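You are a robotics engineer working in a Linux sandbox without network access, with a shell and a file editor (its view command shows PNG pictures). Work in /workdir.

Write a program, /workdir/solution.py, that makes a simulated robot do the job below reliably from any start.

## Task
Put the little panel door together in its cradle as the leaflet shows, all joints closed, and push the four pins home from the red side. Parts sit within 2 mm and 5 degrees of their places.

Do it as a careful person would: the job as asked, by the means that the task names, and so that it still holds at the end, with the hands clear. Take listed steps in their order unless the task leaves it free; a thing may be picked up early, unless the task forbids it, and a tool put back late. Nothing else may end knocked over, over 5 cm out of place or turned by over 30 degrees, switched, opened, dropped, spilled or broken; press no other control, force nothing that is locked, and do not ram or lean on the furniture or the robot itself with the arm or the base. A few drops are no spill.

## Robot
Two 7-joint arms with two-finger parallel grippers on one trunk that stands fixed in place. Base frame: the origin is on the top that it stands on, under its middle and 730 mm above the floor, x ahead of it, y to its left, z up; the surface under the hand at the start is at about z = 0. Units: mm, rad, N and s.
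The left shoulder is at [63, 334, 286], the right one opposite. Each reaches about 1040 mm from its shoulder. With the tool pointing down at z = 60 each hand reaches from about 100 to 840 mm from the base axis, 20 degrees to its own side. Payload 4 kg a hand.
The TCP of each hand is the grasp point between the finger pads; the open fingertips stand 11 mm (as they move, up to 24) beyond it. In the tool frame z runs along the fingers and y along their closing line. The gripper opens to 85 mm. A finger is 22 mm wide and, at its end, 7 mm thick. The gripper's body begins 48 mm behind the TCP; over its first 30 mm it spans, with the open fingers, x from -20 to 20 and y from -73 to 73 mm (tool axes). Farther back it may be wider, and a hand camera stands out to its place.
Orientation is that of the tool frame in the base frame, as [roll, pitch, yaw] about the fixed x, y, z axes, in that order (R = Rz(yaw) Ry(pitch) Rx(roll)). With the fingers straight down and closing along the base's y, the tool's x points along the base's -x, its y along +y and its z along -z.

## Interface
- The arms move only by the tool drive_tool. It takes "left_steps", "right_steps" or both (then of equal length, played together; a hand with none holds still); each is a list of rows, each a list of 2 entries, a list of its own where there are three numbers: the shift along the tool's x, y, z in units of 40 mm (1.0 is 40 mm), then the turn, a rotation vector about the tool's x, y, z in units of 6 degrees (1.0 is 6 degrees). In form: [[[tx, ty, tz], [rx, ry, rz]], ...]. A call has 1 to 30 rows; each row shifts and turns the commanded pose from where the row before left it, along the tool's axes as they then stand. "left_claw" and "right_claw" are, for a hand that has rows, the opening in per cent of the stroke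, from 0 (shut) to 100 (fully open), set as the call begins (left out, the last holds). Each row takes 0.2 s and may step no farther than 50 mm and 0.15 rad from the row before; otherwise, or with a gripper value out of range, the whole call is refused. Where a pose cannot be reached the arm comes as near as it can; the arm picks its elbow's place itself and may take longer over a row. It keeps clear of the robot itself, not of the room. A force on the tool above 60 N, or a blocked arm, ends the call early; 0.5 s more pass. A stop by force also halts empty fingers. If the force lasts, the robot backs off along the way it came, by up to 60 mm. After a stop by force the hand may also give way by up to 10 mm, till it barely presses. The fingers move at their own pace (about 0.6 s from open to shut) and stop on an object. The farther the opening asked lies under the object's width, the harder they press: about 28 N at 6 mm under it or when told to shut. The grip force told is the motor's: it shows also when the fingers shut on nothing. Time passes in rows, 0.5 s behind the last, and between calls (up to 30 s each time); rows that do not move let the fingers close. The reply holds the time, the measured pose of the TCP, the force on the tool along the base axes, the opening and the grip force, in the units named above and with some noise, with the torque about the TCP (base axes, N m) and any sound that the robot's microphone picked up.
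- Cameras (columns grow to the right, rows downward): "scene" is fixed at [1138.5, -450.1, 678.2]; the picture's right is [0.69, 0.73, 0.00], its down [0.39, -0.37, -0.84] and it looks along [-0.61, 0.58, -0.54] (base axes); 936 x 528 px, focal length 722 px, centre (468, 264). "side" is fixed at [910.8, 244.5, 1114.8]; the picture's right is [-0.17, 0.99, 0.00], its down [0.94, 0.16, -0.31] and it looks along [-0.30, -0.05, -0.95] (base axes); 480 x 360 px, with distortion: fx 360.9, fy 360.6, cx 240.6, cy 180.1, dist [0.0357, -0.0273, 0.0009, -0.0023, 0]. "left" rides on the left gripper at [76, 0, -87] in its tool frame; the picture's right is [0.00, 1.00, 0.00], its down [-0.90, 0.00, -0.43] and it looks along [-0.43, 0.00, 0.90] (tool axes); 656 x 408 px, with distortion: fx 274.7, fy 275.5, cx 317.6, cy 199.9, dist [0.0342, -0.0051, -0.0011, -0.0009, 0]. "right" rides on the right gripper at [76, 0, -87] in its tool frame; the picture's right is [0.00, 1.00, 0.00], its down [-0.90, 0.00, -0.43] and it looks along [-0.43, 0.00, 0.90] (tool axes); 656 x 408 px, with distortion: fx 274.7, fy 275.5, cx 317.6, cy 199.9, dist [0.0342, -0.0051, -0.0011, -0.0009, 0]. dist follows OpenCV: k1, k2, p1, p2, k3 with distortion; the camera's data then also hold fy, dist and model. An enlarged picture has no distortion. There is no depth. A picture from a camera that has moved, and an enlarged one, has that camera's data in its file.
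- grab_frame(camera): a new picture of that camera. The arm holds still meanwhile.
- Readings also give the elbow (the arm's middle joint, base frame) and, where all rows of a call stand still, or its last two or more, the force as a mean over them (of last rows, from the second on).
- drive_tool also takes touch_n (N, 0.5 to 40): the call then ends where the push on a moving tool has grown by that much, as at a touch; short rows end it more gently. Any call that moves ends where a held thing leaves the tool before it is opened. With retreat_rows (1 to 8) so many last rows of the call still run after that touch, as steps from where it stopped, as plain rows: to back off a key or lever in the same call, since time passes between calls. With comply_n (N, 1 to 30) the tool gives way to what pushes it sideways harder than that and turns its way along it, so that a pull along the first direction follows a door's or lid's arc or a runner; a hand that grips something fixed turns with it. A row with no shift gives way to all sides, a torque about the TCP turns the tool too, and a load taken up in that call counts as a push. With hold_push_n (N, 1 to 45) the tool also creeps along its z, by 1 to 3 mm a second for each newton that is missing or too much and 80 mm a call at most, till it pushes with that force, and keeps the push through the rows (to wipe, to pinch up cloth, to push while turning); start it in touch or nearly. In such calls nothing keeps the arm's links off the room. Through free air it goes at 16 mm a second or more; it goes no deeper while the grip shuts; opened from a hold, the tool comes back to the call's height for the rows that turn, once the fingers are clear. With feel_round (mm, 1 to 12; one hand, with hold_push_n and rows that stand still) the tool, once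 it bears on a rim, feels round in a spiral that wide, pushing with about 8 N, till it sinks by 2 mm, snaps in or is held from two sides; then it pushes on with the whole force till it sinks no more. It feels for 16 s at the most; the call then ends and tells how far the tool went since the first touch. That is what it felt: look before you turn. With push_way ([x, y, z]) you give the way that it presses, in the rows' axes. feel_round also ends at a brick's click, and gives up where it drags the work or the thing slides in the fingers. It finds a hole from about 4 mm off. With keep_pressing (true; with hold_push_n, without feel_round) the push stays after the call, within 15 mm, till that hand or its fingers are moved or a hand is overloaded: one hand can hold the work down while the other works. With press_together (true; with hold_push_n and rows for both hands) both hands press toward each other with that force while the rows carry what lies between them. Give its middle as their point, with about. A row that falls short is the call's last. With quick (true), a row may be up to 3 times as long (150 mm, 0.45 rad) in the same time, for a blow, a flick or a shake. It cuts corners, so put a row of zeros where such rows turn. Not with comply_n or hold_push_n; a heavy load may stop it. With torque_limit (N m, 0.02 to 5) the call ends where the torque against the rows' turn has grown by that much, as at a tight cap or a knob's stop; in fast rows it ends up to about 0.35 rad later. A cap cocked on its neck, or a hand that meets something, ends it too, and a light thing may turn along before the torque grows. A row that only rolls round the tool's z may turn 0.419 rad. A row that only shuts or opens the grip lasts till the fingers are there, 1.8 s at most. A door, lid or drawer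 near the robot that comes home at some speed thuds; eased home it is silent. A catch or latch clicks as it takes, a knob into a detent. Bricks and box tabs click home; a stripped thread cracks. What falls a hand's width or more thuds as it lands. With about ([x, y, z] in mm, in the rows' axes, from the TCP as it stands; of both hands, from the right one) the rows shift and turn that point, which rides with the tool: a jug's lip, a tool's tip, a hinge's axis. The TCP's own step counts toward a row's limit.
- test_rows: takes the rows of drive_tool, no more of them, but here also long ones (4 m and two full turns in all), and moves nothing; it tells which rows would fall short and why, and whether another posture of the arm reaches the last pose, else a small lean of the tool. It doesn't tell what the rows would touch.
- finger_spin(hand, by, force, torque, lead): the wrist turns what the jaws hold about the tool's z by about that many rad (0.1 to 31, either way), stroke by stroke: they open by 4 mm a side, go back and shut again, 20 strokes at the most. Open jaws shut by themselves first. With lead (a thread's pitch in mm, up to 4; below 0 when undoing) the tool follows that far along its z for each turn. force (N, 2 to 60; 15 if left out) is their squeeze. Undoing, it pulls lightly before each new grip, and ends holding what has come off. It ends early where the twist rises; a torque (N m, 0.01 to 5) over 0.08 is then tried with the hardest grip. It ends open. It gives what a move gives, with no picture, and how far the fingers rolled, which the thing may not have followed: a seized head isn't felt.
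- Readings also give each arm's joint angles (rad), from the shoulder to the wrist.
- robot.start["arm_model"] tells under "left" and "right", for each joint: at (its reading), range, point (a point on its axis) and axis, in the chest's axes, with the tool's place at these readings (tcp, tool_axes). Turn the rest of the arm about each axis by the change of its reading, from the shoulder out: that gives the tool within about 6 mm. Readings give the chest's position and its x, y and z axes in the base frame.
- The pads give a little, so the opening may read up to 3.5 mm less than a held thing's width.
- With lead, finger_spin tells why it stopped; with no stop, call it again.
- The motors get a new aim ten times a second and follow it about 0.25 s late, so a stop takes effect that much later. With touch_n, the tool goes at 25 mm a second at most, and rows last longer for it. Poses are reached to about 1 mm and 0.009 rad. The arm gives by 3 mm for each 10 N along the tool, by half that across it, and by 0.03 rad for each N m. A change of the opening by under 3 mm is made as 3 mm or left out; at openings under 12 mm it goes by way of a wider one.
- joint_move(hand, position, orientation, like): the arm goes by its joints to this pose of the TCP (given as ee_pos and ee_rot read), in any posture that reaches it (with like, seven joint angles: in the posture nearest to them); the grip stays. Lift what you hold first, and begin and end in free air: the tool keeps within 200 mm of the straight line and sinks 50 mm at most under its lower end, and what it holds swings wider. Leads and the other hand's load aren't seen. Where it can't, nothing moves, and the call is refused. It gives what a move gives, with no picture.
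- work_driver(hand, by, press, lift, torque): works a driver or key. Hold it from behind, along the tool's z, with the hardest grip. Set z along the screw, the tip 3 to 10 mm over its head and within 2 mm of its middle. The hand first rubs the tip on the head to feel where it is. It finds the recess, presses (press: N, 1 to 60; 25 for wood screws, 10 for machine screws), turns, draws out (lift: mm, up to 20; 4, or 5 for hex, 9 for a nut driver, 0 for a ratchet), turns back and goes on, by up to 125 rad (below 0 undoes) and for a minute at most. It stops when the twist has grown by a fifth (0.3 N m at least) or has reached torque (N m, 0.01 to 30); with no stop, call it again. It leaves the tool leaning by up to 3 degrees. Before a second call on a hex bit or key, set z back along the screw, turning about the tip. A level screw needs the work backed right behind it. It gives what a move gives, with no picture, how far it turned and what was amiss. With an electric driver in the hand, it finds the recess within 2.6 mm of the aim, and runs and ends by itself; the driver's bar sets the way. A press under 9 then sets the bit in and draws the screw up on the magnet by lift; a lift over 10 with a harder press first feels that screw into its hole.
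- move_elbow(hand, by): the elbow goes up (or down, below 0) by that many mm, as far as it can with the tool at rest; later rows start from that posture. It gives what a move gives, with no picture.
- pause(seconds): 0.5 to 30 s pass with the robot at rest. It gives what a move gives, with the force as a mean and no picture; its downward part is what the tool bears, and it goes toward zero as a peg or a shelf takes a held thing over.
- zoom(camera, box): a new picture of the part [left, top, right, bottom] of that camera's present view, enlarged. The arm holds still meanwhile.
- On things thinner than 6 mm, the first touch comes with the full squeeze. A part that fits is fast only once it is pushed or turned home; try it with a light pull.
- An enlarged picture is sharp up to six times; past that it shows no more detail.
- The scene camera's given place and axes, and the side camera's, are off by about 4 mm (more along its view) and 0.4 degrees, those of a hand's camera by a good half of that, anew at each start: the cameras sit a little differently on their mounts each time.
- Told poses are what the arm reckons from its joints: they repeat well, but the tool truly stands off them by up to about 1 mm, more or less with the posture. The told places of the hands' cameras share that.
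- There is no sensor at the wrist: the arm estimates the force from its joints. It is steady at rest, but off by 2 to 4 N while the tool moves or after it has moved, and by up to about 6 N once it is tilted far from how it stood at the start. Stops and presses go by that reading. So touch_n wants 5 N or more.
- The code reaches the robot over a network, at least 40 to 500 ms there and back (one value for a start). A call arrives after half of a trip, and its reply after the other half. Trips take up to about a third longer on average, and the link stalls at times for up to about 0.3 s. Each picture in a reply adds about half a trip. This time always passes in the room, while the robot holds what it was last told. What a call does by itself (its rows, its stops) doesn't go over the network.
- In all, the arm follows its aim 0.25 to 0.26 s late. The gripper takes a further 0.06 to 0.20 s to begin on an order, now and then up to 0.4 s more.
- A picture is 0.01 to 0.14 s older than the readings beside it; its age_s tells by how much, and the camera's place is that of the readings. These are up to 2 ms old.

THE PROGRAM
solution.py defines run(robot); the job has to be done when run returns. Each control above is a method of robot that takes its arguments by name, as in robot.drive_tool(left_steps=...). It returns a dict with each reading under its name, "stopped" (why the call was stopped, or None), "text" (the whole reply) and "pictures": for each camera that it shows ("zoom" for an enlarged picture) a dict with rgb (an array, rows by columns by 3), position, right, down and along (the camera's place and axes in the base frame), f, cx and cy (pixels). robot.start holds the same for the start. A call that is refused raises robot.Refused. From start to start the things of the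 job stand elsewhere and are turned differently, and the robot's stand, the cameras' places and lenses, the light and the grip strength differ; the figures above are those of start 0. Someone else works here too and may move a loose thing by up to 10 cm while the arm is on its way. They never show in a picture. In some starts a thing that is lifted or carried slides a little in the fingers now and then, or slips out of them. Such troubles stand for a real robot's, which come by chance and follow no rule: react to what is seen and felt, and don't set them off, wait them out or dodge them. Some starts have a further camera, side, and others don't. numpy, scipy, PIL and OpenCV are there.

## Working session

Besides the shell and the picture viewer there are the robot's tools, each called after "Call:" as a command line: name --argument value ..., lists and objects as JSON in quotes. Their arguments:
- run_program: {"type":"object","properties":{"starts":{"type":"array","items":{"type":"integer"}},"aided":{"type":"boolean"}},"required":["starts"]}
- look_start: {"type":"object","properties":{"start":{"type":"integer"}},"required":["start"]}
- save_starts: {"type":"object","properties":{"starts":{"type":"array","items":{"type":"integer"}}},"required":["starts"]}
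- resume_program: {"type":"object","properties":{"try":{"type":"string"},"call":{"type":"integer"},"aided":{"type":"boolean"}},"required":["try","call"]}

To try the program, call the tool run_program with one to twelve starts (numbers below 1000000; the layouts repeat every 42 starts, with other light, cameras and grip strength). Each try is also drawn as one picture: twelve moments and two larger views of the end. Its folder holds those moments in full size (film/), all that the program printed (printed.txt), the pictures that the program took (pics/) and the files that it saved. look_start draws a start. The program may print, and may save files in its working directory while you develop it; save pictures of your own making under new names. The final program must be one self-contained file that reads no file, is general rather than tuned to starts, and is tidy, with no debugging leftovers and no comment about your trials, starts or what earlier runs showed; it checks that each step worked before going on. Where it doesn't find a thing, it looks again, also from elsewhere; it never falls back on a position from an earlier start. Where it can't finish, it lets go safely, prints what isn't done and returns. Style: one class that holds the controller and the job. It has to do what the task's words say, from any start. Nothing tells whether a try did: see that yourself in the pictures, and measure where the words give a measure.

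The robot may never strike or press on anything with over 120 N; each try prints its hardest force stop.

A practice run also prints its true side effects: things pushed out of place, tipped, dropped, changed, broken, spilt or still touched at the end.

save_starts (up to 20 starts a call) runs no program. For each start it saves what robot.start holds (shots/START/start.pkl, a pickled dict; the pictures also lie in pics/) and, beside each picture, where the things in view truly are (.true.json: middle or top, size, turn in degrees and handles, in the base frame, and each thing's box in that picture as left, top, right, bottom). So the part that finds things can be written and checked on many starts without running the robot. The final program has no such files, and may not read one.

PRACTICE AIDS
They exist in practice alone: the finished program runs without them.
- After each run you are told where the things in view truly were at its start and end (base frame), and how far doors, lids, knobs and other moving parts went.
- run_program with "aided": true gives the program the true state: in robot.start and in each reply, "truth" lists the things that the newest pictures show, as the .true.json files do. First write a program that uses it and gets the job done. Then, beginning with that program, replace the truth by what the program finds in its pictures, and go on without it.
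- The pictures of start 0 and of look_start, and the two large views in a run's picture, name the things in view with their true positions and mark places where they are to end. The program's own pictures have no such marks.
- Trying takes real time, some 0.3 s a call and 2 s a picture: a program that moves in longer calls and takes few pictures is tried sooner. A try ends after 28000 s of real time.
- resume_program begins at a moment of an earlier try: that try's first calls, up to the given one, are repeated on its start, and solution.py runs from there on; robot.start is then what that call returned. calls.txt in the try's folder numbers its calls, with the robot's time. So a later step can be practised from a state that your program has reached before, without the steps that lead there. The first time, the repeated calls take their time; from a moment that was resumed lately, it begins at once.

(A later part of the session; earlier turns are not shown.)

```bash
cd /workdir; cat dev/h_job.py
```

```text
    # ------------------------------------------------------------ measuring a part

    def overview(self, centre, radius):
        """A view from the scene camera, enlarged round the ball that is given."""
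        robot = [placed(self.tool(hand), hand_boxes(self.opening(hand))) for hand in HANDS]
        robot += [link_boxes(self.arms[hand], self.joints(hand)) for hand in HANDS]
        picture = self.zoom("scene", camera_pose(self.lens["scene"]), centre, radius)
        return view_of(picture, self.mount_fix["scene"], self.casts["scene"][0], np.concatenate(robot))

    def register(self, view, parts):
        """Corrects the scene camera's pose by these parts in its view; tells whether they show well enough."""
        seen, screens, at_door = [thing(part.kind, part.T) for part in parts], self.screens(*parts), parts[0] is self.cradle
        for shift, angle in ((2, 0.15),) if self.registered and at_door else ((9, 0.4), (3, 0.4)):
            fit(seen, [view], screens, freedom(shift, angle))
        share, amount = edge_support(seen, [view], screens)
        log("  scene", step_to(parts[0].T, seen[0].T), share, amount)
        shown = share > 0.55 and amount > 60
        if shown or at_door:
            view.T = parts[0].T @ inverse(seen[0].T) @ view.T
        if shown and at_door:
            self.mount_fix["scene"], self.registered = inverse(view.told) @ view.T, True
        return shown

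    def measure(self, hand, part, views, freedoms):
        """Fits a part in or near the hand; one that is held may also have swung or sunk far between the pads."""
        screens, hold, tool = self.screens(part), self.held[hand], self.tool(hand)
        dbg = part.T
        keep("sight", (views, part.kind, part.T, [(t.kind, t.T) for t in self.things if t is not part], self.tool(hand), freedoms))
        part.share = refit([part], views, screens, freedoms, 0.8)
        if hold and part.share < 0.66 and len(views) > 1:
            pads, sinking = tool @ pose(p=8 * Z), tool[2, 1] * tool[:3, 1] - Z
            tried = [thing(part.kind, shifted(pads @ pose(turn(angle * DEG * Y)) @ inverse(pads) @ part.T, drop * sinking))
                     for angle, drop in product(range(-60, 61, 20), (0, SAG))]
            for seen, free in product(tried, self.slides(hand, 9, 2)):
                fit([seen], views, screens, free)
                seen.share = edge_support([seen], views, screens)[0]
            best = max(tried, key=lambda seen: seen.share)
            log("  wide", part.share, best.share, step_to(part.T, best.T))
            if best.share > max(part.share + 0.08, 0.6):
                part.T, part.share = best.T, best.share
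        if part.kind == "pin" and colour_support(part, views, screens) < -0.35:
            part.share = 0.0
        log("  part", step_to(dbg, part.T), [edge_support([part], [v], self.screens(part)) for v in views])
        for dbg, v in zip(("own", "far"), views): picture(dbg, v, self.things)
        if hold:
            hold.in_tool = inverse(tool) @ part.T

    def check_load(self, hand):
        """Measures the part in the hand, and the board that is nearest to it."""
        part = self.held[hand].part
        board, middle = self.nearest_board(part.T), part.T[:3, 3]
        own, far = self.shoot(hand, middle, part.shape.radius + 45), self.overview(middle - 40 * Z, part.shape.radius + 110)
        self.follow(board, [own])
        views = [own, far] if self.register(far, [board]) or self.registered else [own]
        self.measure(hand, part, views, self.slides(hand, 4, 12))

    def sight(self, hand, part, place, freedoms):
        """Measures the door, and a part at or near its place in it; returns the views, or None if the door is not there."""
        door = [self.cradle, *self.placed_parts()]
        middle, radius, screens = part.T[:3, 3], part.shape.radius + 45, self.screens(*door)
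        own = self.shoot(hand, middle, radius)
        far = self.overview((middle + self.stop_at(place).T[:3, 3]) / 2, radius + 50)
        blind = self.registered and edge_support(door, [own], screens)[1] < 40
        views = [own, far] if blind else [own]
        dbg = self.cradle.T
        share = refit(door, views, screens, NUDGED, 0.72)
        log("  door", step_to(dbg, self.cradle.T), edge_support(door, views, screens), blind)
        if share > DOUBTFUL and not blind and self.register(far, door):
            views.append(far)
        elif min(share, edge_support(door, [own, far], screens)[0]) < DOUBTFUL:
            picture("own", own, self.things), picture("far", far, self.things)
            return None
        if door[1:]:
            fit(door[1:], views, self.screens(*door[1:]),
                freedom((0.4, 0.3, 0.15), (0.4, 0.05, 0.1), self.cradle.T[:3, :3]), search=False)
        self.measure(hand, part, views, freedoms)
        return views

    def depth_in(self, hand, place):
        """How deep the held pin is in its hole, allowing for how far the door has leant or slid away before it."""
        stop, door = self.stop_at(place), self.placed_parts()
        seen, at = [thing(part.kind, part.T) for part in door], stop.T[:3, 3]
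        views = [self.shoot(hand, at, 75)] + ([self.overview(at, 120)] if self.registered else [])
        keep("depth", (views, [(t.kind, t.T) for t in door], self.screens(*door), at, self.cradle.T))
        share = refit(seen, views, self.screens(*door), [freedom((0.4, slide, 0.5), (lean, 0.05, lean / 4), self.cradle.T[:3, :3])
                                                         for slide, lean in ((0.5, 0.3), (1.5, 2.2), (5, 2.2))], 1)
        off = self.held[hand].part.T[:3, 3] - apply(seen[0].T @ inverse(door[0].T), at)
        log("  depth", place.depth - off @ unit(stop.out), "nominal", place.depth - (self.held[hand].part.T[:3, 3] - at) @ unit(stop.out), share, truths(self)[:80])
        return place.depth - off @ unit(stop.out) if share > DOUBTFUL else 0.0

    def slides(self, hand, *sizes):
        """Freedoms of a part between the hand's pads, each by so many mm and degrees."""
        return [freedom((size, 0.4, size), (0.4, size, 0.4), self.tool(hand)[:3, :3]) for size in sizes]

    def nearest_as(self, part, T):
        """The pose that stands for T by the part's symmetry and is nearest to the part's own."""
        if part.kind == "pin":
            return pose(turn(np.cross(part.T[:3, 2], T[:3, 2])) @ part.T[:3, :3], T[:3, 3])
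        return min((T @ same for same in part.shape.same), key=lambda option: apart(option, part.T)[1])

    def offsets(self, part, place):
        """How far the part's ends stand proud of their places, and how far they lie aside of its way in."""
        stop = self.stop_at(place)
        size = np.abs(part.shape.corners).max(0)
        ends = np.array([-1, 1])[:, None] * size * (size == size.max())
        off = apply(part.T, ends) - apply(self.nearest_as(part, stop.T), ends)
        proud = off @ unit(stop.out)
        return proud, np.linalg.norm(off - proud[:, None] * unit(stop.out), axis=1)

    def misfit(self, part, place, short=0.0):
        """How far the part's ends lie, at the most, from where they belong that far short of its place."""
        proud, aside = self.offsets(part, place)
        return max(np.abs(proud - short).max(), 0.5 * (aside.max() - 1.5))

    # ------------------------------------------------------------ taking and leaving

    def settle(self, hand, T):
        """Takes out what the joints' friction has left of a move to T."""
        for _ in range(3):
            distance, angle = apart(self.tool(hand), T)
            if distance > 0.35 or angle > 0.003:
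                self.move(hand, between(self.tool(hand), T, 0.8 if distance < 1.5 else 1), 10)

    def advance(self, hand, T, pace, force):
        """Goes toward T at pace mm a row till the push has grown by force, and eases off; returns the distance left."""
        distance, angle = apart(self.tool(hand), T)
        rows = int(np.ceil(max(distance / pace, angle / 0.05, 1)))
        finished = self.drive(hand, between(self.tool(hand), T, np.arange(1, rows + 1) / rows), touch_n=force)
        left = apart(self.tool(hand), T)[0]
        log("    advance", finished, left, self.force(hand), self.opening(hand))
        if finished and left > 2:
            self.drive(hand, between(T, self.tool(hand), [0.3, 0.6, 0.9]), start=T)
        return left

    def roomy_opening(self, hand, part, T, width):
        """The widest opening at which the hand can come to T or leave it."""
        fixed, way = self.obstacles(hand, part), T @ pose(p=-np.arange(0, 70, 15)[:, None] * Z)
        openings = width + np.arange(7, 24, 2)
        gaps = np.array([clearance(placed(way, hand_boxes(opening)), fixed).min() for opening in openings])
        return openings[gaps >= min(gaps[0] - 0.3, 3)].max()

    def holding(self, hand):
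        """Whether the part is still between the fingers."""
        return bool(self.held[hand]) and self.opening(hand) > 0.4 * self.held[hand].width

    def gripping(self, hand):
        """Whether the part is held by the faces that were meant."""
        return bool(self.held[hand]) and abs(self.opening(hand) - self.held[hand].width) < 3.5

    def release(self, hand):
        """Opens the hand and draws it back along its axis."""
        hold, self.held[hand] = self.held[hand], None
        self.set_opening(hand, self.roomy_opening(hand, hold.part, self.tool(hand), max(hold.width, self.opening(hand))))
        self.move(hand, self.tool(hand) @ pose(p=-BACK * Z), 20)

    def look_again(self, hand, part, enough):
        """Measures the part from the open hand behind it; tells whether it still lies about where it did."""
        views, screens = [self.shoot(hand, part.T[:3, 3], part.shape.radius + 25)], self.screens(part)
        dbg = part.T
        keep("hover", (views, part.kind, part.T, screens))
        angle = min(1 / DEG / part.shape.radius, 3)
        share = refit([part], views, screens, [freedom((s, s, 0.7), (angle, angle, s * angle)) for s in (2, 5)], 0.65)
        log("hover", part.kind, step_to(dbg, part.T), share, edge_support([part], views, screens)[1], colour_support(part, views, screens))
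        picture("hover", views[0], self.things)
        if turned_round(part, views, screens):
            log("REVERSED at hover")
            return False
        if share > max(enough - 0.09 * self.doubts, 0.35):
            return True
        self.doubts += 1
        self.forget(part)
        return False

    def take(self, leg):
        """Grasps the part and lifts it clear; tells whether it is in the hand."""
        hand, part, giver = leg.hand, leg.part, other_hand(leg.hand)
        if not leg.take.aloft:
            self.use(hand)
        if not self.travel(hand, leg.take.tool @ pose(p=-BACK * Z), leg.take.q):
            return False
        self.set_opening(hand, leg.width + 45)
        grasp = inverse(self.nearest_as(part, leg.take.T)) @ leg.take.tool
        if not self.look_again(hand, part, 0.58):
            return False
        self.set_opening(hand, self.roomy_opening(hand, part, part.T @ grasp, leg.width))
        self.advance(hand, part.T @ grasp @ pose(p=-45 * Z), 5, 12)
        if not self.look_again(hand, part, 0.42):
            self.move(hand, self.tool(hand) @ pose(p=(45 - BACK) * Z), 20)
            return False
        seen, T = part.T, part.T @ grasp
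        self.settle(hand, T @ pose(p=-45 * Z))
        if self.advance(hand, T, 4, 10) < 4:
            self.set_opening(hand, 0)
        log("closed", step_to(T, self.tool(hand)), self.opening(hand), self.force(hand))
        in_tool = inverse(self.tool(hand)) @ seen
        in_tool[1, 3] = (inverse(T) @ seen)[1, 3]
        self.held[hand] = Record(part=part, in_tool=in_tool, width=leg.width)
        if not self.gripping(hand):
            missed = not self.holding(hand)
            self.release(hand)
            if missed:
                self.forget(part)
            return False
        if leg.take.aloft:
            self.release(giver)
            self.park(giver)
        part.stuck_in, self.doubts = None, 0
        self.move(hand, shifted(self.tool(hand), leg.take.out), 12)
        return self.gripping(hand)

    def tool_for(self, hand, T):
        """The tool's pose that holds its part at T."""
        return self.nearest_as(self.held[hand].part, T) @ inverse(self.held[hand].in_tool)

    def set_down(self, leg):
        """Lays the part on a board, feeling for it, and with a panel for its stand's slot; tells whether it is there."""
        hand, part, board = leg.hand, leg.part, self.nearest_board(leg.put.T)
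        on_board = inverse(board.T) @ leg.put.T
        self.check_load(hand)
        rest = board.T @ on_board
        for aside in (0, 1.5, -1.5) if part.kind == "panel" else (0,):
            T = self.tool_for(hand, rest @ pose(p=aside * Y))
            self.move(hand, shifted(T, 45 * Z))
            self.settle(hand, shifted(T, 45 * Z))
            if self.advance(hand, shifted(T, 6 * Z), 3, 8) < 3:
                self.advance(hand, shifted(T, -4 * Z), 1, 6)
                break
            log("RETRY rest")
        if not self.holding(hand):
            return False
        self.release(hand)
        part.T = shifted(leg.put.after @ inverse(leg.put.T) @ self.nearest_as(part, rest), (part.T - rest)[:3, 3] * (1, 1, 0))
        return True

    def put_down(self, hand):
        """Frees the hand: lays its part on a board, or failing that lowers it onto what is under it."""
        if self.holding(hand) and not self.gripping(hand):
            self.move(hand, shifted(self.tool(hand), 45 * Z), 10)
            self.check_load(hand)
        for leg in self.plan_aside(self.held[hand].part, [self.present_hold(hand)]) if self.holding(hand) else ():
            if self.travel(hand, shifted(leg.put.tool, leg.put.out), leg.put.q) and self.set_down(leg):
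                return
        if self.holding(hand):
            self.advance(hand, shifted(self.tool(hand), -self.tool(hand)[2, 3] * Z), 5, 6)
        self.release(hand)

    def easiest(self, runs, tolls, fixed, opening, least):
        """Of runs of tool poses, the easiest that leaves the hand that much room: its hand, number, posture and cost."""
        free = np.nonzero(clearance(placed(runs, hand_boxes(opening)), fixed, 5).min(1) > least)[0]
        options = [Record(hand=hand, number=i, q=q, cost=cost + tolls[i]) for hand in HANDS if len(free)
                   for i, q, cost in zip(free, *self.reach(hand, runs[free], fixed))]
        return min(options, key=lambda option: option.cost, default=Record(number=0, cost=np.inf))

    def ways_to_drag(self, part):
        """Spots on the part's top with level shifts and turns about them, first those that make it easiest to pick up.

        A panel is turned by the fingers; another part only swivels where it would brush against something.
        """
        fixed, start, body, rated = self.screens(part), part.T, part.shape.boxes[-(part.kind == "panel")], []
< truncated lines 261-413 >
...= np.arange(1, 19)[:, None] * 45 * DEG
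        circles = np.minimum(0.9 + 0.1 * angle, 14.2 - angle) * (np.cos(angle) * self.cradle.T[:3, 0] + np.sin(angle) * Z)
        self.drive(hand, shifted(self.tool(hand), circles), touch_n=10)

    @contextmanager
    def backing(self, hand, place):
        """Has the other hand stand astride the top stile, to back the door against this one; gives whether it does."""
        helper, stile, stop = other_hand(hand), self.steps[-3][0].part, self.stop_at(place)
        stroke = placed(shifted(self.tool(hand), np.outer((-0.5, 0, 0.5), stop.out)), hand_boxes(self.opening(hand)))
        crowd = grown(np.concatenate([*stroke, link_boxes(self.arms[hand], self.joints(hand))]), 15)
        self.least_room = ROOMS[0]
        access = self.access(helper, stile, stop_on(stile.T, Z), crowd=crowd)
        cost = access.total + np.linalg.norm(access.tool[:, :3, 3] - stop.T[:3, 3], axis=1) / 25
        tool, width = access.tool[cost.argmin()], access.table.width[cost.argmin()]
        log("BRACE", place.name, helper, cost.min(), apply(inverse(self.cradle.T), tool[:3, 3]), tool[:3, 2] @ self.cradle.T[:3, :3])
        if not (np.isfinite(cost.min()) and self.travel(helper, tool @ pose(p=-BACK * Z), access.q[cost.argmin()])):
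            yield False
            return
        opening = self.roomy_opening(helper, stile, tool, width)
        self.set_opening(helper, opening)
        self.advance(helper, tool @ pose(p=-45 * Z), 5, 8)
        if astride := self.advance(helper, tool, 4, 8) < 4:
            self.set_opening(helper, width + 2.5)
        log("  astride", astride, self.opening(helper), self.force(helper))
        spy(self, "brace")
        yield astride
        self.set_opening(helper, opening)
        self.move(helper, self.tool(helper) @ pose(p=-BACK * Z), 20)
        self.park(helper)

    def strokes(self, hand, place, offset, deep, force):
        """Pushes the held pin on from that depth, by strokes that the door can follow if it binds; returns its depth."""
        before = -STROKE
        while before + 3 < deep < place.depth - 3 and self.gripping(hand):
            aim = min(deep + STROKE, place.depth + 2.5)
            self.advance(hand, self.line_up(hand, place, place.depth - aim, offset), 1.2, force)
            before, deep = deep, self.depth_in(hand, place)
            if deep < min(aim - 3, place.depth - 1.2):
                self.wiggle(hand)
                deep = self.depth_in(hand, place)
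        return max(before, deep)

    def push_pin(self, hand, place, offset):
        """One try at pushing the held pin in, with the door backed if it leans away; tells whether the pin is in."""
        deep = self.strokes(hand, place, offset, 0.0, 7)
        if place.yields and 0 < deep < place.depth - 4 and self.gripping(hand):
            self.move(hand, self.line_up(hand, place, place.depth - deep, offset), 2)
            with self.backing(hand, place) as backed:
                deep = self.strokes(hand, place, offset, deep, 12) if backed else deep
        return deep > 7.5

    def viewpoints(self, hand, place):
        """Takes a camera to one spot after another from where it sees the place from the red side; yields its hand."""
        outward, distance = 1 if place.T[0, 3] > 0 else -1, 200 + SHAPES[place.kind].radius
        for hand, aside in product((hand, other_hand(hand)), (0.6, -0.6, 0.2)):
            self.use(hand)
            toward = self.cradle.T[:3, :3] @ (aside * outward, -0.45 if place.kind == "pin" else -1, 1)
            if self.face(hand, self.stop_at(place).T[:3, 3], distance, toward):
                yield hand

    def seated(self, hands, place, part, limits):
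        """Checks that the part sits home, by a limit for a first look and one for later looks, taken by these hands."""
        place.part, axes = part, self.stop_at(place).T[:3, :3]
        freedoms = [freedom(1.5, 1 / DEG / part.shape.radius), freedom((0.8, 0.8, 8), 1.5 / DEG / part.shape.radius, axes),
                    freedom(6, 4 / DEG / part.shape.radius)]
        for look, hand in zip(range(4), hands):
            part.T, part.share = self.stop_at(place).T, 0.0
            if not self.sight(hand, part, place, freedoms):
                self.find_door(hand)
            log("RESULT", place.name, part.share, self.misfit(part, place), self.offsets(part, place), truths(self))
            if part.share > DOUBTFUL and self.misfit(part, place) < limits[look > 0]:
                part.T = self.stop_at(place).T
                return True
            if part.share > DOUBTFUL and look:
                break
        return False

    def press(self, part, place):
        """Gives a pin that stands proud one stroke with the shut fingers, if there is a way; returns the hand."""
        stop, proud = self.stop_at(place), self.offsets(part, place)[0].mean()
        self.least_room = ROOMS[0]
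        best = min((self.access(hand, part, stop, Record(table=PRESSES, total=PRESSES.cost)) for hand in HANDS),
                   key=lambda access: access.total.min())
        hand, tool, out = best.hand, best.tool[best.total.argmin()], unit(stop.out)
        log("PRESS", place.name, hand, proud, best.total, tool[:3, 2])
        if not np.isfinite(best.total.min()):
            return hand
        self.use(hand)
        self.set_opening(hand, 0)
        if self.travel(hand, shifted(tool, stop.out), best.q[best.total.argmin()]):
            self.move(hand, shifted(tool, (proud + 4) * out), 15)
            self.settle(hand, shifted(tool, (proud + 4) * out))
            with self.backing(hand, place) if place.yields and proud > 4.5 else nullcontext(False) as backed:
                self.advance(hand, shifted(tool, (-4 if backed else max(proud, 3) - STROKE) * out), 1, 9 + 3 * backed)
                spy(self, "press")
                self.move(hand, shifted(tool, stop.out / 2), 10)
            self.move(hand, shifted(tool, stop.out), 10)
        else:
            self.failed[hand].append(tool)
        return hand

    def secure(self, hand, place, part):
        """Tells whether the part is home, after pressing it if it is a pin; else it counts as loose or lost."""
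        strokes, part.stuck_in = 0, None
        while not self.seated(chain([hand], self.viewpoints(hand, place)), place, part,
                              (1.3, 2.0) if part.kind != "pin" else (0.7, 0.7 + 0.3 * min(strokes, 3))):
            place.part, (tip_aside, head_aside) = None, self.offsets(part, place)[1]
            if part.share < DOUBTFUL or part.kind == "pin" and tip_aside > 6:
                self.forget(part)
                return False
            if part.kind != "pin" or head_aside > 11 or (strokes := strokes + 1) > 5:
                part.stuck_in = place
                return False
            hand = self.press(part, place)
        if family(part.kind) == "rail":
            self.use(hand)
            if self.inspect(hand, part, []):
                place.part, part.stuck_in = None, place
                return False
            part.T = self.stop_at(place).T
        return True

    def review(self, place):
        """Takes a fresh look at a place and secures what is in it; tells whether that is home."""
        if not place.part:
            self.things.append(thing(place.kind, self.stop_at(place).T))
        part = place.part or self.things[-1]
        for hand in self.viewpoints(self.nearer_hand(self.cradle.T[:3, 3]), place):
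            return self.secure(hand, place, part)
        if not place.part:
            self.forget(part)
        return bool(place.part)

    def insert(self, leg):
        """Lines the part up with its place and pushes it home, feeling to either side where it does not go in.

        A pin is felt for along the camera's line of sight, where the picture tells least.
        """
        hand, part, place, lengthwise, pin = leg.hand, leg.part, leg.put.place, 0.0, leg.part.kind == "pin"
        if not self.check_hold(hand, place):
            return False
        for aside in (0, 2, 3.8, -2, 0.5, 5.5) if pin else (0, 0, 1.1, -1.1, 2.2, -2.2):
            self.advance(hand, self.line_up(hand, place, place.depth + 4), 5, 10)
            before = self.cradle.T
            if not (self.gripping(hand) and self.sight(hand, part, place, self.slides(hand, 1.2, 5)) and part.share > DOUBTFUL):
                break
            self.slid += max(apart(before, self.cradle.T)[0] - 2, 0)
            if self.slid > SLIDE:
                break
            sight_line = (part.T - self.tool(hand) @ self.mount[hand])[:3, 3] @ self.cradle.T[:3, :3]
            offset = aside * (unit(sight_line * (1, 0, 1)) if pin else Y) + lengthwise * X
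            self.settle(hand, self.line_up(hand, place, place.depth + 4, offset))
            if (self.push_pin if pin else self.push_home)(hand, place, offset):
                self.release(hand)
                return self.secure(hand, place, part)
            log("RETRY", place.name)
            spy(self, place.name)
            if not self.gripping(hand):
                break
            if place is self.steps[0][0]:    # an end that has caught on the cradle's stop stands high
                lengthwise -= np.clip(25 * part.T[2, 0] * (part.T[:3, 0] @ self.cradle.T[:3, 0]), -1, 1)
            self.withdraw(hand, place, 10)
        if self.holding(hand):
            self.withdraw(hand, place, HOVER)
        return False

    def withdraw(self, hand, place, clear):
        """Draws the held part straight out till it is that far clear of its way in."""
        stop = self.stop_at(place)
        out = unit(stop.out)
        way = place.depth + clear - (self.held[hand].part.T - stop.T)[:3, 3] @ out
        self.move(hand, shifted(self.tool(hand), max(way, 0) * out), 5)

    # ------------------------------------------------------------ the job

    def carry_out(self, leg):
        """Does one leg; tells whether it went as planned."""
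        hand, put = leg.hand, leg.put
        if not (self.held[hand] or self.take(leg)):
            return False
        if not (self.travel(hand, shifted(put.tool, put.out), put.q) and self.gripping(hand)):
            return False
        if put.aloft:
            self.check_load(hand)
        return put.aloft or (self.insert(leg) if put.place else self.set_down(leg))

    def recover(self, leg):
        """After a leg that went wrong: finds the part again if it has moved or slipped in the hand."""
        part, place = leg.part, leg.put.place
        last_seen = part.T[:3, 3]
        for hand in HANDS:
            if self.held[hand] and not self.gripping(hand):
                log("SLIPPED", part.kind, part.T[:3, 3], self.opening(hand))
                self.put_down(hand)
                if place and self.misfit(part, place) < place.depth + HOVER + 10:
                    self.secure(hand, place, part)
                else:
                    self.forget(part)
        if among(part, self.things):
            self.failed[leg.hand].append(leg.put.tool if self.held[leg.hand] else leg.take.tool)
            return
        if part.stuck_in:
            self.review(part.stuck_in)
        self.search(last_seen, [family(part.kind)])

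    def fill(self, step):
        """Fills the places of one step."""
        tries, self.reviewed = 6 + 4 * len(step), False
        while places := [place for place in step if not place.part]:
            if (tries := tries - 1) < 0 or self.slid > SLIDE:
                raise Stuck("the " + places[0].name + " does not go in")
            legs = self.plan(places) or self.make_room(places)
            log("PLAN", places[0].name, [(l.hand, l.put.place and l.put.place.name, np.array(l.terms), l.width, l.take.tool[:3, 2], l.put.tool[:3, 2]) for l in legs], self.least_room, self.reading["time"])
            failed = next((leg for leg in legs if not self.carry_out(leg)), None)
            if failed:
                log("FAILED", failed.part.kind)
                self.recover(failed)
            checkpoint(self, places[0].name)

    def make_room(self, places):
        """Where no plan is open: puts down what is held, moves a part that is in the way, or looks at the parts anew."""
        for hand in HANDS:
            if self.held[hand]:
                self.put_down(hand)
                return []
        for other in (other for place in places for other in self.blockers(place)):
            if legs := self.plan_aside(other, self.takes(other)):
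                return legs
        name = family(places[0].kind)
        wanted = [part for part in self.loose_parts() if any(place.kind == part.kind for place in places)]
        wanted.sort(key=lambda part: -part.T[2, 3])
        for part, other in product(wanted, self.loose_parts()):
            if other is not part and other.kind != "panel" and apart(part.T, other.T)[0] < 250:
                self.forget(other)
                freed = any(np.isfinite(take.cost).any() for take in self.takes(part))
                self.things.append(other)
                if freed and (legs := self.plan_aside(other, self.takes(other))):
                    return legs
        if wanted and name == "panel" and np.isfinite((plan := self.plan_scoop(wanted[0])).cost):
            if self.scoop(wanted[0], plan):
                return []
        elif wanted and self.reviewed:
            self.drag(wanted[0])
        self.reviewed = True
        near = (wanted or [self.boards[name in ("rail", "panel")]])[0].T[:3, 3]
        stuck_in = [part.stuck_in for part in wanted if part.stuck_in]
        self.things = [t for t in self.things if family(t.kind) != name or not among(t, self.loose_parts())]
        lack = self.missing().total()
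        for place in stuck_in:
            self.review(place)
        self.search(near, [name])
        if self.missing().total() >= lack and not (name == "pin" and any(map(self.review, places))):
            raise Stuck("cannot find the " + places[0].name)
        return []

    def assemble(self):
        for _ in range(3):
            for step in self.steps:
                self.fill(step)
            if all([self.review(place) for place in self.steps[-2] + self.steps[-1]]):
                return
        raise Stuck("the pins do not stay home")

    def finish(self):
        """Puts down what the hands still hold and takes them clear."""
        for hand in HANDS:
            if self.held[hand]:
                self.put_down(hand)
        for hand in HANDS:
            self.park(hand)

    def run(self):
        try:
            if not self.things:
                self.survey()
                checkpoint(self, "survey")
            self.assemble()
            print("The door is assembled and pinned.")
        except Exception as trouble:
            log("EXCEPTION", __import__("traceback").format_exc())
            print(f"Stopped: {trouble}. Not done:",
                  ", ".join(place.name for step in self.steps for place in step if not place.part))
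        self.finish()
```

```bash
cd /workdir; sed -n 258,416p dev/h_job.py
```

```text
        A panel is turned by the fingers; another part only swivels where it would brush against something.
        """
        fixed, start, body, rated = self.screens(part), part.T, part.shape.boxes[-(part.kind == "panel")], []
        size, shares, panel = body[3, :3], np.linspace(0, 1, 7)[:, None], part.kind == "panel"
        for offset, length, k in product((0,) if panel else (0, 0.4, -0.4, 0.8, -0.8), (45, 90), range(12)):
            spot = apply(start, body[:3, 3] + offset * size * (size == size.max()))
            spot, way = spot + Z * (size / np.maximum(np.abs(start[2, :3]), 0.01)).min(), length * turn(k * 30 * DEG * Z) @ X
            for angle in (0, 20, -20, 40, -40):
                path = pose(turn(shares * angle * DEG * Z), spot + shares * way) @ shifted(start, -spot)
                gaps = clearance(placed(shifted(path, 3 * Z), part.shape.boxes), fixed)
                if gaps.min() > min(gaps[0], 0) - 1 - abs(angle) / 5 and gaps[-1] > min(gaps[0], 0) - 1:
                    part.T = path[-1]
                    ease = self.plan_scoop(part).cost if panel else min(
                        take.total[take.tool[:, 2, 2] < -0.62].min(initial=np.inf) for take in self.takes(part))
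                    rated.append((min(ease, 30 + np.linalg.norm(part.T[:3, 3]) / 20) + length / 60 + abs(angle) / 10
                                  + 2 * abs(offset) + self.off_table(part.T[:3, 3]) / 10, spot, way, angle * DEG * panel))
                    if not panel:
                        break
        part.T = start
        return [entry[1:] for entry in sorted(rated, key=lambda entry: entry[0])]

    def drag(self, part):
        """Draws a part that cannot be picked up to a better place, under the tips of the fingers."""
        leans = np.array([(0, 0, 0)] + [lean * DEG * turn(k * 30 * DEG * Z) @ X for lean in (20, 38) for k in range(12)])
        turns, opening = (turn(leans)[:, None] @ pointing_down(np.arange(12) * 30 * DEG)).reshape(-1, 3, 3), 0.0
        if part.kind == "panel":
            along, opening = part.T[:3, 2], 60.0
            turns = np.array([frame(turn(lean * DEG * along) @ (along[2] * along - Z), sign * along)
                              for lean, sign in product((0, 20, -20, 38, -38), (1, -1))])
        shares = np.linspace(0, 1, 16)[:, None]
        for spot, way, angle in self.ways_to_drag(part):
            moves = pose(turn(1.5 * angle * shares * Z), spot + 1.15 * shares * way) @ pose(p=-spot)
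            runs = moves @ pose(turns, spot - fingertip(opening) * turns[:, :, 2])[:, None]
            runs = np.concatenate([shifted(runs[:, :1], 60 * Z), runs, shifted(runs[:, -1:], 60 * Z)], 1)
            best = self.easiest(runs[:, [0, 1, 4, 7, 10, 13, 16, 17]], 10 * turns[:, 2, 2], self.obstacles("left", part), opening, 3)
            log("DRAG", part.kind, spot, way, angle / DEG, best.cost)
            if np.isfinite(best.cost):
                hand, (start, *run, _) = best.hand, runs[best.number]
                self.use(hand)
                self.set_opening(hand, opening)
                if self.travel(hand, start, best.q):
                    self.advance(hand, shifted(run[0], -12 * Z), 3, 6)
                    spy(self, "drag", spot)
                    self.drive(hand, run, start=run[0], hold_push_n=8, push_way=list(-run[0][2, :3]))
                    log("  dragged", self.reading["stopped"], self.tool(hand)[:3, 3] - run[0][:3, 3], self.force(hand))
                    spy(self, "drag", spot)
                    self.move(hand, shifted(self.tool(hand), 60 * Z), 15)
                    part.T = shifted(part.T, way)
                    return

    def backstops(self, panel, end):
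        """Paths along which a level panel can be pushed by this end till its other end lies flat against a side face."""
        ahead, shares = end[:3, 2], np.linspace(0, 1, 8)[:, None]
        corners = apply(end, [(side * 45.6, 0, PANEL_LENGTH) for side in (-1, 1)])
        for B, k, sign in product(boxes_of([self.cradle, *self.boards]), (0, 1), (1, -1)):
            inward = sign * B[:3, k]
            if end[2, 1] < 0.997 or ahead @ inward < np.cos(30 * DEG) or abs(end[2, 3] - B[2, 3]) > B[3, 2] - 1:
                continue
            corner = corners[(corners @ inward).argmax()]
            length = ((B[:3, 3] - corner) @ inward - B[3, k]) / (ahead @ inward)
            angle, pivot = np.arcsin(np.cross(ahead, inward)[2]), corner + length * ahead
            path = np.r_[shifted(end, shares * length * ahead), pose(turn(shares * angle * Z), pivot) @ shifted(end, -corner)]
            touch = apply(path[-1], [(x, 0, PANEL_LENGTH) for x in (-12, 12)] + [(0, 0, PANEL_LENGTH)])
            touch[2] += (pivot - touch[2]) * (abs(angle) > 5 * DEG)
            if (-4 < length < 130 and np.abs((touch - B[:3, 3]) @ B[:3, 1 - k]).max() < B[3, 1 - k]
                    and clearance(placed(shifted(path @ inverse(end) @ panel.T, 3 * Z), panel.shape.boxes),
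                                  self.screens(panel)).min() > -4):
                yield path, abs(length) / 50 + 8 * abs(angle)

    def plan_scoop(self, panel):
        """The best way to tip a flat panel up: with a finger well under a raised end, or against a backstop."""
        ways, tolls, fixed = [], [], self.obstacles("left", panel)
        for end in (end for end in panel.T @ PANEL_ENDS if end[2, 1] > 0):
            options = [(np.repeat([end], 16, 0), slope, 7.0, 8 * slope) for slope in (25 * DEG, 38 * DEG)]
            options += [(path, 68 * DEG, 2.0, 4 + toll) for path, toll in self.backstops(panel, end)]
            for (path, slope, bite, toll), aside, roll in product(options, (0, 10, -10), (0, np.pi)):
                ways.append((path @ pose(p=aside * X), slope, roll, bite))
                tolls.append(toll + abs(aside) / 5)
        runs = np.array([scooping(*way)[[0, 0, 1, 4, 8, 12, 16, 20, 26, 32, 38, -1]] for way in ways])
        runs[:, 0] = runs[:, 0] @ pose(p=-BACK * Z)
        best = self.easiest(runs, np.array(tolls), fixed, SCOOP_OPENING, -1.0)
        best.way = ways[best.number]
        return best

    def scoop(self, panel, plan):
        """Picks up a panel that lies too flat for a grasp; tells whether it is in the hand."""
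        hand, (path, slope, roll, bite), before = plan.hand, plan.way, panel.T
        log("SCOOP", hand, plan.cost, path[0, :3, 3], path[0, :3, 2], path[-1, :3, 3], path[-1, :3, 2], slope / DEG, bite)
        self.use(hand)
        self.set_opening(hand, SCOOP_OPENING)
        start = scooping(*plan.way)[0]
        if not (self.travel(hand, start @ pose(p=-BACK * Z), plan.q) and self.look_again(hand, panel, 0.45)):
            return False
        short = (panel.T @ inverse(before) @ path[0] - path[0])[:3, 3] @ path[0, :3, 2]
        start = shifted(start, min(short, 0) * path[0, :3, 2])
        self.move(hand, start @ pose(p=-10 * Z), 15)
        bite += 4.5 - self.advance(hand, start @ pose(p=6 * Z), 1, 5)
        tools = scooping(path, slope, roll, bite)
        log("  bite", bite, short, self.force(hand))
        spy(self, "scoop", panel.T[:3, 3], 110)
        self.drive(hand, tools[:25], touch_n=20)
        log("  third", self.reading["stopped"], self.force(hand))
        spy(self, "scoop", panel.T[:3, 3], 110)
        self.drive(hand, tools[25:], touch_n=20)
        spy(self, "scoop", panel.T[:3, 3], 110)
        self.set_opening(hand, 0)
        in_tool = pose(p=((inverse(start) @ panel.T)[0, 3], 0, 42))
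        self.held[hand] = Record(part=panel, in_tool=in_tool, width=13.8)
        log("  scooped", self.opening(hand), self.reading["stopped"], in_tool[:3, 3])
        if not self.gripping(hand):
            self.release(hand)
            return False
        self.move(hand, shifted(self.tool(hand), 70 * Z), 12)
        return True

    # ------------------------------------------------------------ fitting

    def line_up(self, hand, place, short, offset=0 * X):
        """The tool's pose that holds its part that far short of the place."""
        stop = self.stop_at(place)
        return self.tool_for(hand, shifted(stop.T, short * unit(stop.out) + self.cradle.T[:3, :3] @ offset))

    def check_hold(self, hand, place):
        """Measures the door and the part in the hand; tells whether the part can go in as it is held."""
        part = self.held[hand].part
        views = self.sight(hand, part, place, self.slides(hand, 4, 12))
        if not views:
            self.find_door(hand)
            return False
        best, lead = identify(part, views, self.screens(part)) if family(part.kind) == "rail" else (part, 0)
        if lead > 1.2 and revise(part, best) or turned_round(part, views, self.screens(part)):
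            log("REVERSED in hand", part.kind)
            self.held[hand].in_tool = inverse(self.tool(hand)) @ part.T
            return False
        room = clearance(placed(self.line_up(hand, place, 0), hand_boxes(self.opening(hand) + 5)),
                         self.obstacles(hand))
        log("  room", room)
        return part.share > DOUBTFUL and room > -2.5

    def push_home(self, hand, place, offset):
        """One try at lowering the held part into its place; tells whether it is in."""
        part = self.held[hand].part
        for short, pace, checked in ((place.depth - 10, 1.2, place.yields), (6, 4, False), (-7, 1, True)):
            left = self.advance(hand, self.line_up(hand, place, short, offset * (1, short > 6, 1)), pace, 12)
            if not self.gripping(hand) or left > 3 and short > 6:
                return False
            if checked:
                seen = self.sight(hand, part, place, self.slides(hand, 1.5, 5))
                log("  misfit", short, self.misfit(part, place, max(short, 0)))
                if not seen or self.misfit(part, place, max(short, 0)) > 5.5:
                    return False
        return True

    def wiggle(self, hand):
        """Circles a little in the plane of the door, so that a pin that has caught finds its way."""
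        angle = np.arange(1, 19)[:, None] * 45 * DEG
        circles = np.minimum(0.9 + 0.1 * angle, 14.2 - angle) * (np.cos(angle) * self.cradle.T[:3, 0] + np.sin(angle) * Z)
        self.drive(hand, shifted(self.tool(hand), circles), touch_n=10)
```

```bash
cd /workdir; grep -n "" runs/037_start85/log.txt | tail -75 | cut -c1-260; cat dev/z_brace.py
```

```text
372:556 hover pin [0.0 -0.2 -0.4][0.1 -0.6 -0.5] 0.82 86.47 0.66
373:558     advance True 0.77 [-0.3 0.5 0.3] 38.50
374:559 hover pin [0.2 -0.4 -0.2][0.2 -0.2 0.1] 0.89 87.53 0.67
375:563     advance True 1.03 [0.2 0.3 -0.1] 38.50
376:564 closed [0.4 -0.1 -0.8][-0.0 -0.0 0.2] 14.80 [0.0 -0.1 0.1]
377:570   door [-0.1 1.0 -0.7][0.3 -0.0 0.1] (0.66 159.40) False
378:570   scene [0.3 -0.3 1.3][-0.3 0.0 -0.2] 0.83 500.53
379:570   part [0.1 -1.2 -0.8][0.1 -0.0 -0.1] ((0.84 52.45) (0.74 27.90))
380:570   room 4.36
381:571     advance True 1.15 [-1.2 -0.6 -0.7] 14.80
382:573   door [-0.5 0.3 2.0][0.1 0.0 0.2] (0.65 283.62) False
383:573   scene [0.7 0.0 -1.8][-0.1 -0.0 -0.1] 0.83 563.64
384:573   part [0.1 -0.4 -0.3][0.1 -0.0 0.0] ((0.84 45.73) (0.00 0.00))
385:577 TRUTH-OFF oak stile [588.0 149.0 212.0] 170.00 177 8.81
386:577     advance True 0.30 [-1.4 -2.0 -1.3] 14.80
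387:579   depth 0.63 nominal 9.26 0.77 st[1,0,57]/1 st[0,9,212]/177 pi[116,-25,208]/90 pi[118,-11,63]/91 pi[-117,-11,63
388:580 BRACE second upper pin right inf [-80.3 -0.7 192.2] [0.9 -0.0 0.5]
389:580 RETRY second upper pin
390:583     advance True 1.34 [-0.2 -1.2 0.3] 14.80
391:585   door [0.0 -0.1 0.7][0.1 0.1 0.0] (0.67 286.12) False
392:585   scene [-0.2 -0.6 -0.5][-0.2 -0.0 0.0] 0.84 562.06
393:585   part [0.3 -0.3 -0.3][-0.1 0.0 -0.0] ((0.86 44.24) (0.54 1.73))
394:589 TRUTH-OFF oak stile [588.0 148.0 212.0] 170.00 177 8.10
395:589     advance True 1.26 [-2.3 0.4 -1.5] 14.80
396:590 TRUTH-OFF oak stile [588.0 148.0 211.0] 170.00 177 8.27
397:591   depth 1.38 nominal 9.86 0.77 st[1,0,57]/1 st[0,8,211]/177 pi[118,-24,207]/90 pi[118,-11,63]/91 pi[-117,-11,63
398:592 BRACE second upper pin right inf [-80.3 -0.7 192.2] [0.9 -0.0 0.5]
399:592 RETRY second upper pin
400:595     advance True 0.83 [-0.9 -0.3 -1.0] 14.80
401:597   door [-0.1 -0.3 -0.2][-0.0 0.0 0.1] (0.68 286.65) False
402:597   scene [0.2 0.3 0.3][-0.0 -0.0 0.0] 0.82 551.48
403:597   part [-0.1 -0.3 -0.5][-0.2 0.0 -0.0] ((0.86 44.56) (0.79 1.74))
404:601     advance True 0.49 [-1.8 -1.7 -1.8] 14.80
405:603   depth 7.61 nominal 8.60 0.79 st[0,0,57]/0 st[1,0,211]/180 pi[117,-25,205]/90 pi[118,-12,63]/92 pi[-117,-11,63
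406:604 BRACE second upper pin right inf [-80.3 -0.7 192.2] [0.9 -0.0 0.5]
407:607 TRUTH-OFF drawbore pin [697.0 93.0 201.0] -135.00 103 15.84
408:608   door [0.1 1.0 -0.7][0.1 0.0 -0.1] (0.69 374.60) False
409:608   scene [-0.0 -0.7 0.6][0.0 -0.0 0.1] 0.83 621.53
410:608   part [-0.1 -0.0 -0.1][0.9 -0.3 -0.9] ((0.42 34.21) (0.86 5.56))
411:608 RESULT second upper pin 0.49 0.06 ([0.1 0.0] [0.5 0.7]) st[0,0,57]/0 st[0,0,211]/180 pi[117,-26,201]/103 pi[118,-12,63]/92 pi[-117,-11,63]/92 pi[-117,-11,205]/92 ra[118,0,134]/0 ra[1,0,134]/180 ra[-117,0,134]/0 pa[59,0,134]/0 pa[-57,0,134]/0
412:608 CHECKPOINT second upper pin 1121.90
413:611   door [1.5 -0.8 -1.2][0.1 -0.1 -0.1] (0.63 520.99) False
414:611   scene [-2.0 -0.5 0.3][-0.1 0.1 0.2] 0.82 690.69
415:611   part [-0.1 -0.8 -0.8][1.4 -1.2 -0.0] ((0.83 46.42) (0.89 5.40))
416:611 RESULT first lower pin 0.84 0.80 ([0.8 0.8] [0.1 1.5]) st[0,0,57]/0 st[0,1,211]/180 pi[118,-25,201]/103 pi[118,-11,63]/92 pi[-117,-11,63]/92 pi[-117,-11,205]/92 ra[118,1,134]/0 ra[1,1,134]/180 ra[-117,0,134]/0 pa[59,0,134]/0 pa[-57,0,134]/0
417:614   door [0.2 0.2 -0.2][0.0 -0.2 0.0] (0.63 520.00) False
418:614   scene [-0.2 -0.2 0.2][-0.0 0.2 -0.0] 0.83 699.88
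419:614   part [-0.1 -0.7 -0.5][1.4 -1.3 0.1] ((0.84 46.40) (0.90 5.67))
420:614 RESULT first lower pin 0.85 0.67 ([0.7 0.6] [0.3 1.2]) st[0,0,57]/0 st[1,1,211]/180 pi[118,-25,201]/103 pi[118,-11,63]/92 pi[-117,-11,63]/92 pi[-116,-11,205]/92 ra[118,1,134]/0 ra[1,1,134]/180 ra[-116,0,134]/0 pa[59,0,134]/0 pa[-56,0,134]/0
421:617   door [-2.1 0.0 0.7][-0.2 0.2 0.1] (0.72 413.94) False
422:617   scene [2.2 0.5 -0.1][0.2 -0.2 -0.2] 0.82 771.51
423:617   part [0.2 -0.2 -0.7][1.8 -0.4 0.9] ((0.84 46.35) (0.89 5.69))
424:617 RESULT second lower pin 0.85 0.18 ([0.2 0.1] [0.3 1.6]) st[0,0,57]/0 st[0,0,211]/180 pi[118,-26,201]/103 pi[118,-12,63]/92 pi[-117,-11,63]/92 pi[-117,-12,205]/92 ra[118,0,134]/0 ra[1,0,134]/180 ra[-117,0,134]/0 pa[59,0,134]/0 pa[-57,0,134]/0
425:620   door [1.1 0.6 -0.0][0.0 -0.1 0.1] (0.63 895.87) False
426:620   scene [-1.3 -0.9 -0.1][0.0 0.1 0.0] 0.82 434.11
427:620   part [0.1 -0.2 -0.2][0.7 -0.7 -0.8] ((0.82 46.54) (0.87 5.58))
428:620 RESULT first upper pin 0.82 0.23 ([0.2 0.2] [0.5 0.6]) st[0,0,57]/0 st[0,0,211]/180 pi[118,-26,201]/103 pi[118,-12,63]/92 pi[-117,-11,63]/92 pi[-116,-11,205]/92 ra[118,0,134]/0 ra[1,0,134]/180 ra[-117,0,134]/0 pa[59,0,134]/0 pa[-57,0,134]/0
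429:623   door [-0.6 -0.0 0.4][-0.3 0.1 -0.2] (0.63 494.64) False
430:623   scene [1.2 1.1 0.5][0.2 -0.1 0.1] 0.83 632.12
431:623   part [-3.5 -14.0 -8.3][7.0 -2.7 2.2] ((0.85 50.10) (0.00 0.00))
432:623 RESULT second upper pin 0.85 14.63 ([14.6 14.2] [5.3 11.6]) st[0,0,57]/0 st[0,-1,211]/180 pi[118,-27,201]/103 pi[118,-12,63]/92 pi[-117,-12,63]/92 pi[-117,-13,205]/92 ra[118,0,134]/0 ra[1,-1,134]/180 ra[-117,-1,134]/0 pa[59,-1,134]/0 pa[-57,-1,134]/0
433:626   door [0.3 -0.2 0.1][-0.0 0.0 -0.0] (0.62 495.13) False
434:626   scene [-0.3 0.3 -0.1][0.0 0.0 0.0] 0.83 630.77
435:626   part [-1.7 -15.4 -1.4][6.2 -0.9 2.1] ((0.77 54.43) (0.43 3.64))
436:626 RESULT second upper pin 0.75 15.67 ([15.7 15.3] [1.5 4.6]) st[0,0,57]/0 st[0,-1,211]/180 pi[118,-27,201]/103 pi[118,-12,63]/92 pi[-117,-12,63]/92 pi[-117,-13,205]/92 ra[118,0,134]/0 ra[1,-1,134]/180 ra[-117,-1,134]/0 pa[59,-1,134]/0 pa[-57,-1,134]/0
437:626 PRESS second upper pin left 15.50 [inf inf 0.8 inf 0.0 0.0 0.1 0.0 0.5 0.0 3.4 1.0] [0.6 0.6 -0.5]
438:633 BRACE second upper pin right inf [-80.4 -1.1 191.9] [0.9 -0.0 0.5]
439:634 TRUTH-OFF drawbore pin [699.0 100.0 202.0] -136.00 102 7.40
440:634     advance True 1.09 [-2.3 -1.4 -1.7] 0.00
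441:638 TRUTH-OFF drawbore pin [698.0 93.0 201.0] -135.00 103 16.44
442:639   door [-0.4 -0.3 0.9][0.0 0.0 -0.1] (0.81 64.73) False
443:639   scene [0.4 0.4 -0.9][-0.0 0.0 0.2] 0.83 628.59
444:639   part [-0.1 -0.2 0.5][0.5 -0.1 0.1] ((0.00 0.00) (0.85 5.59))
445:639 RESULT second upper pin 0.85 0.25 ([0.2 0.2] [0.7 0.2]) st[0,0,57]/0 st[1,-1,211]/180 pi[119,-27,201]/103 pi[118,-12,63]/92 pi[-117,-12,63]/92 pi[-116,-13,205]/92 ra[118,0,134]/0 ra[1,-1,134]/180 ra[-117,-1,134]/0 pa[60,-1,134]/0 pa[-57,-1,134]/0
446:644 END 1197.80 st[0,0,57]/0 st[1,-1,211]/180 pi[119,-27,201]/103 pi[118,-12,63]/92 pi[-117,-12,63]/92 pi[-116,-13,205]/92 ra[118,0,134]/0 ra[1,-1,134]/180 ra[-117,-1,134]/0 pa[60,-1,134]/0 pa[-57,-1,134]/0
_strokes = DoorJob.strokes
def _forced(self, hand, place, offset, deep, force):
    if place.yields and (force == 7 or place.name.startswith("second")):
        self.advance(hand, self.line_up(hand, place, place.depth - deep - 9, offset), 1.2, force)
        return self.depth_in(hand, place)
    return _strokes(self, hand, place, offset, deep, force)
if int(_os.getcwd().split("start")[-1] if "start" in _os.getcwd() else 0) in (69, 85, 87): DoorJob.strokes = _forced
def run(robot):
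    job, resumed = make_job(robot)
    job.run()
    job.look("left", job.cradle.T[:3, 3] + 120 * Z, 200, 400); log("END", job.reading["time"], truths(job)); job.park("left"); spy(job, "end")
```

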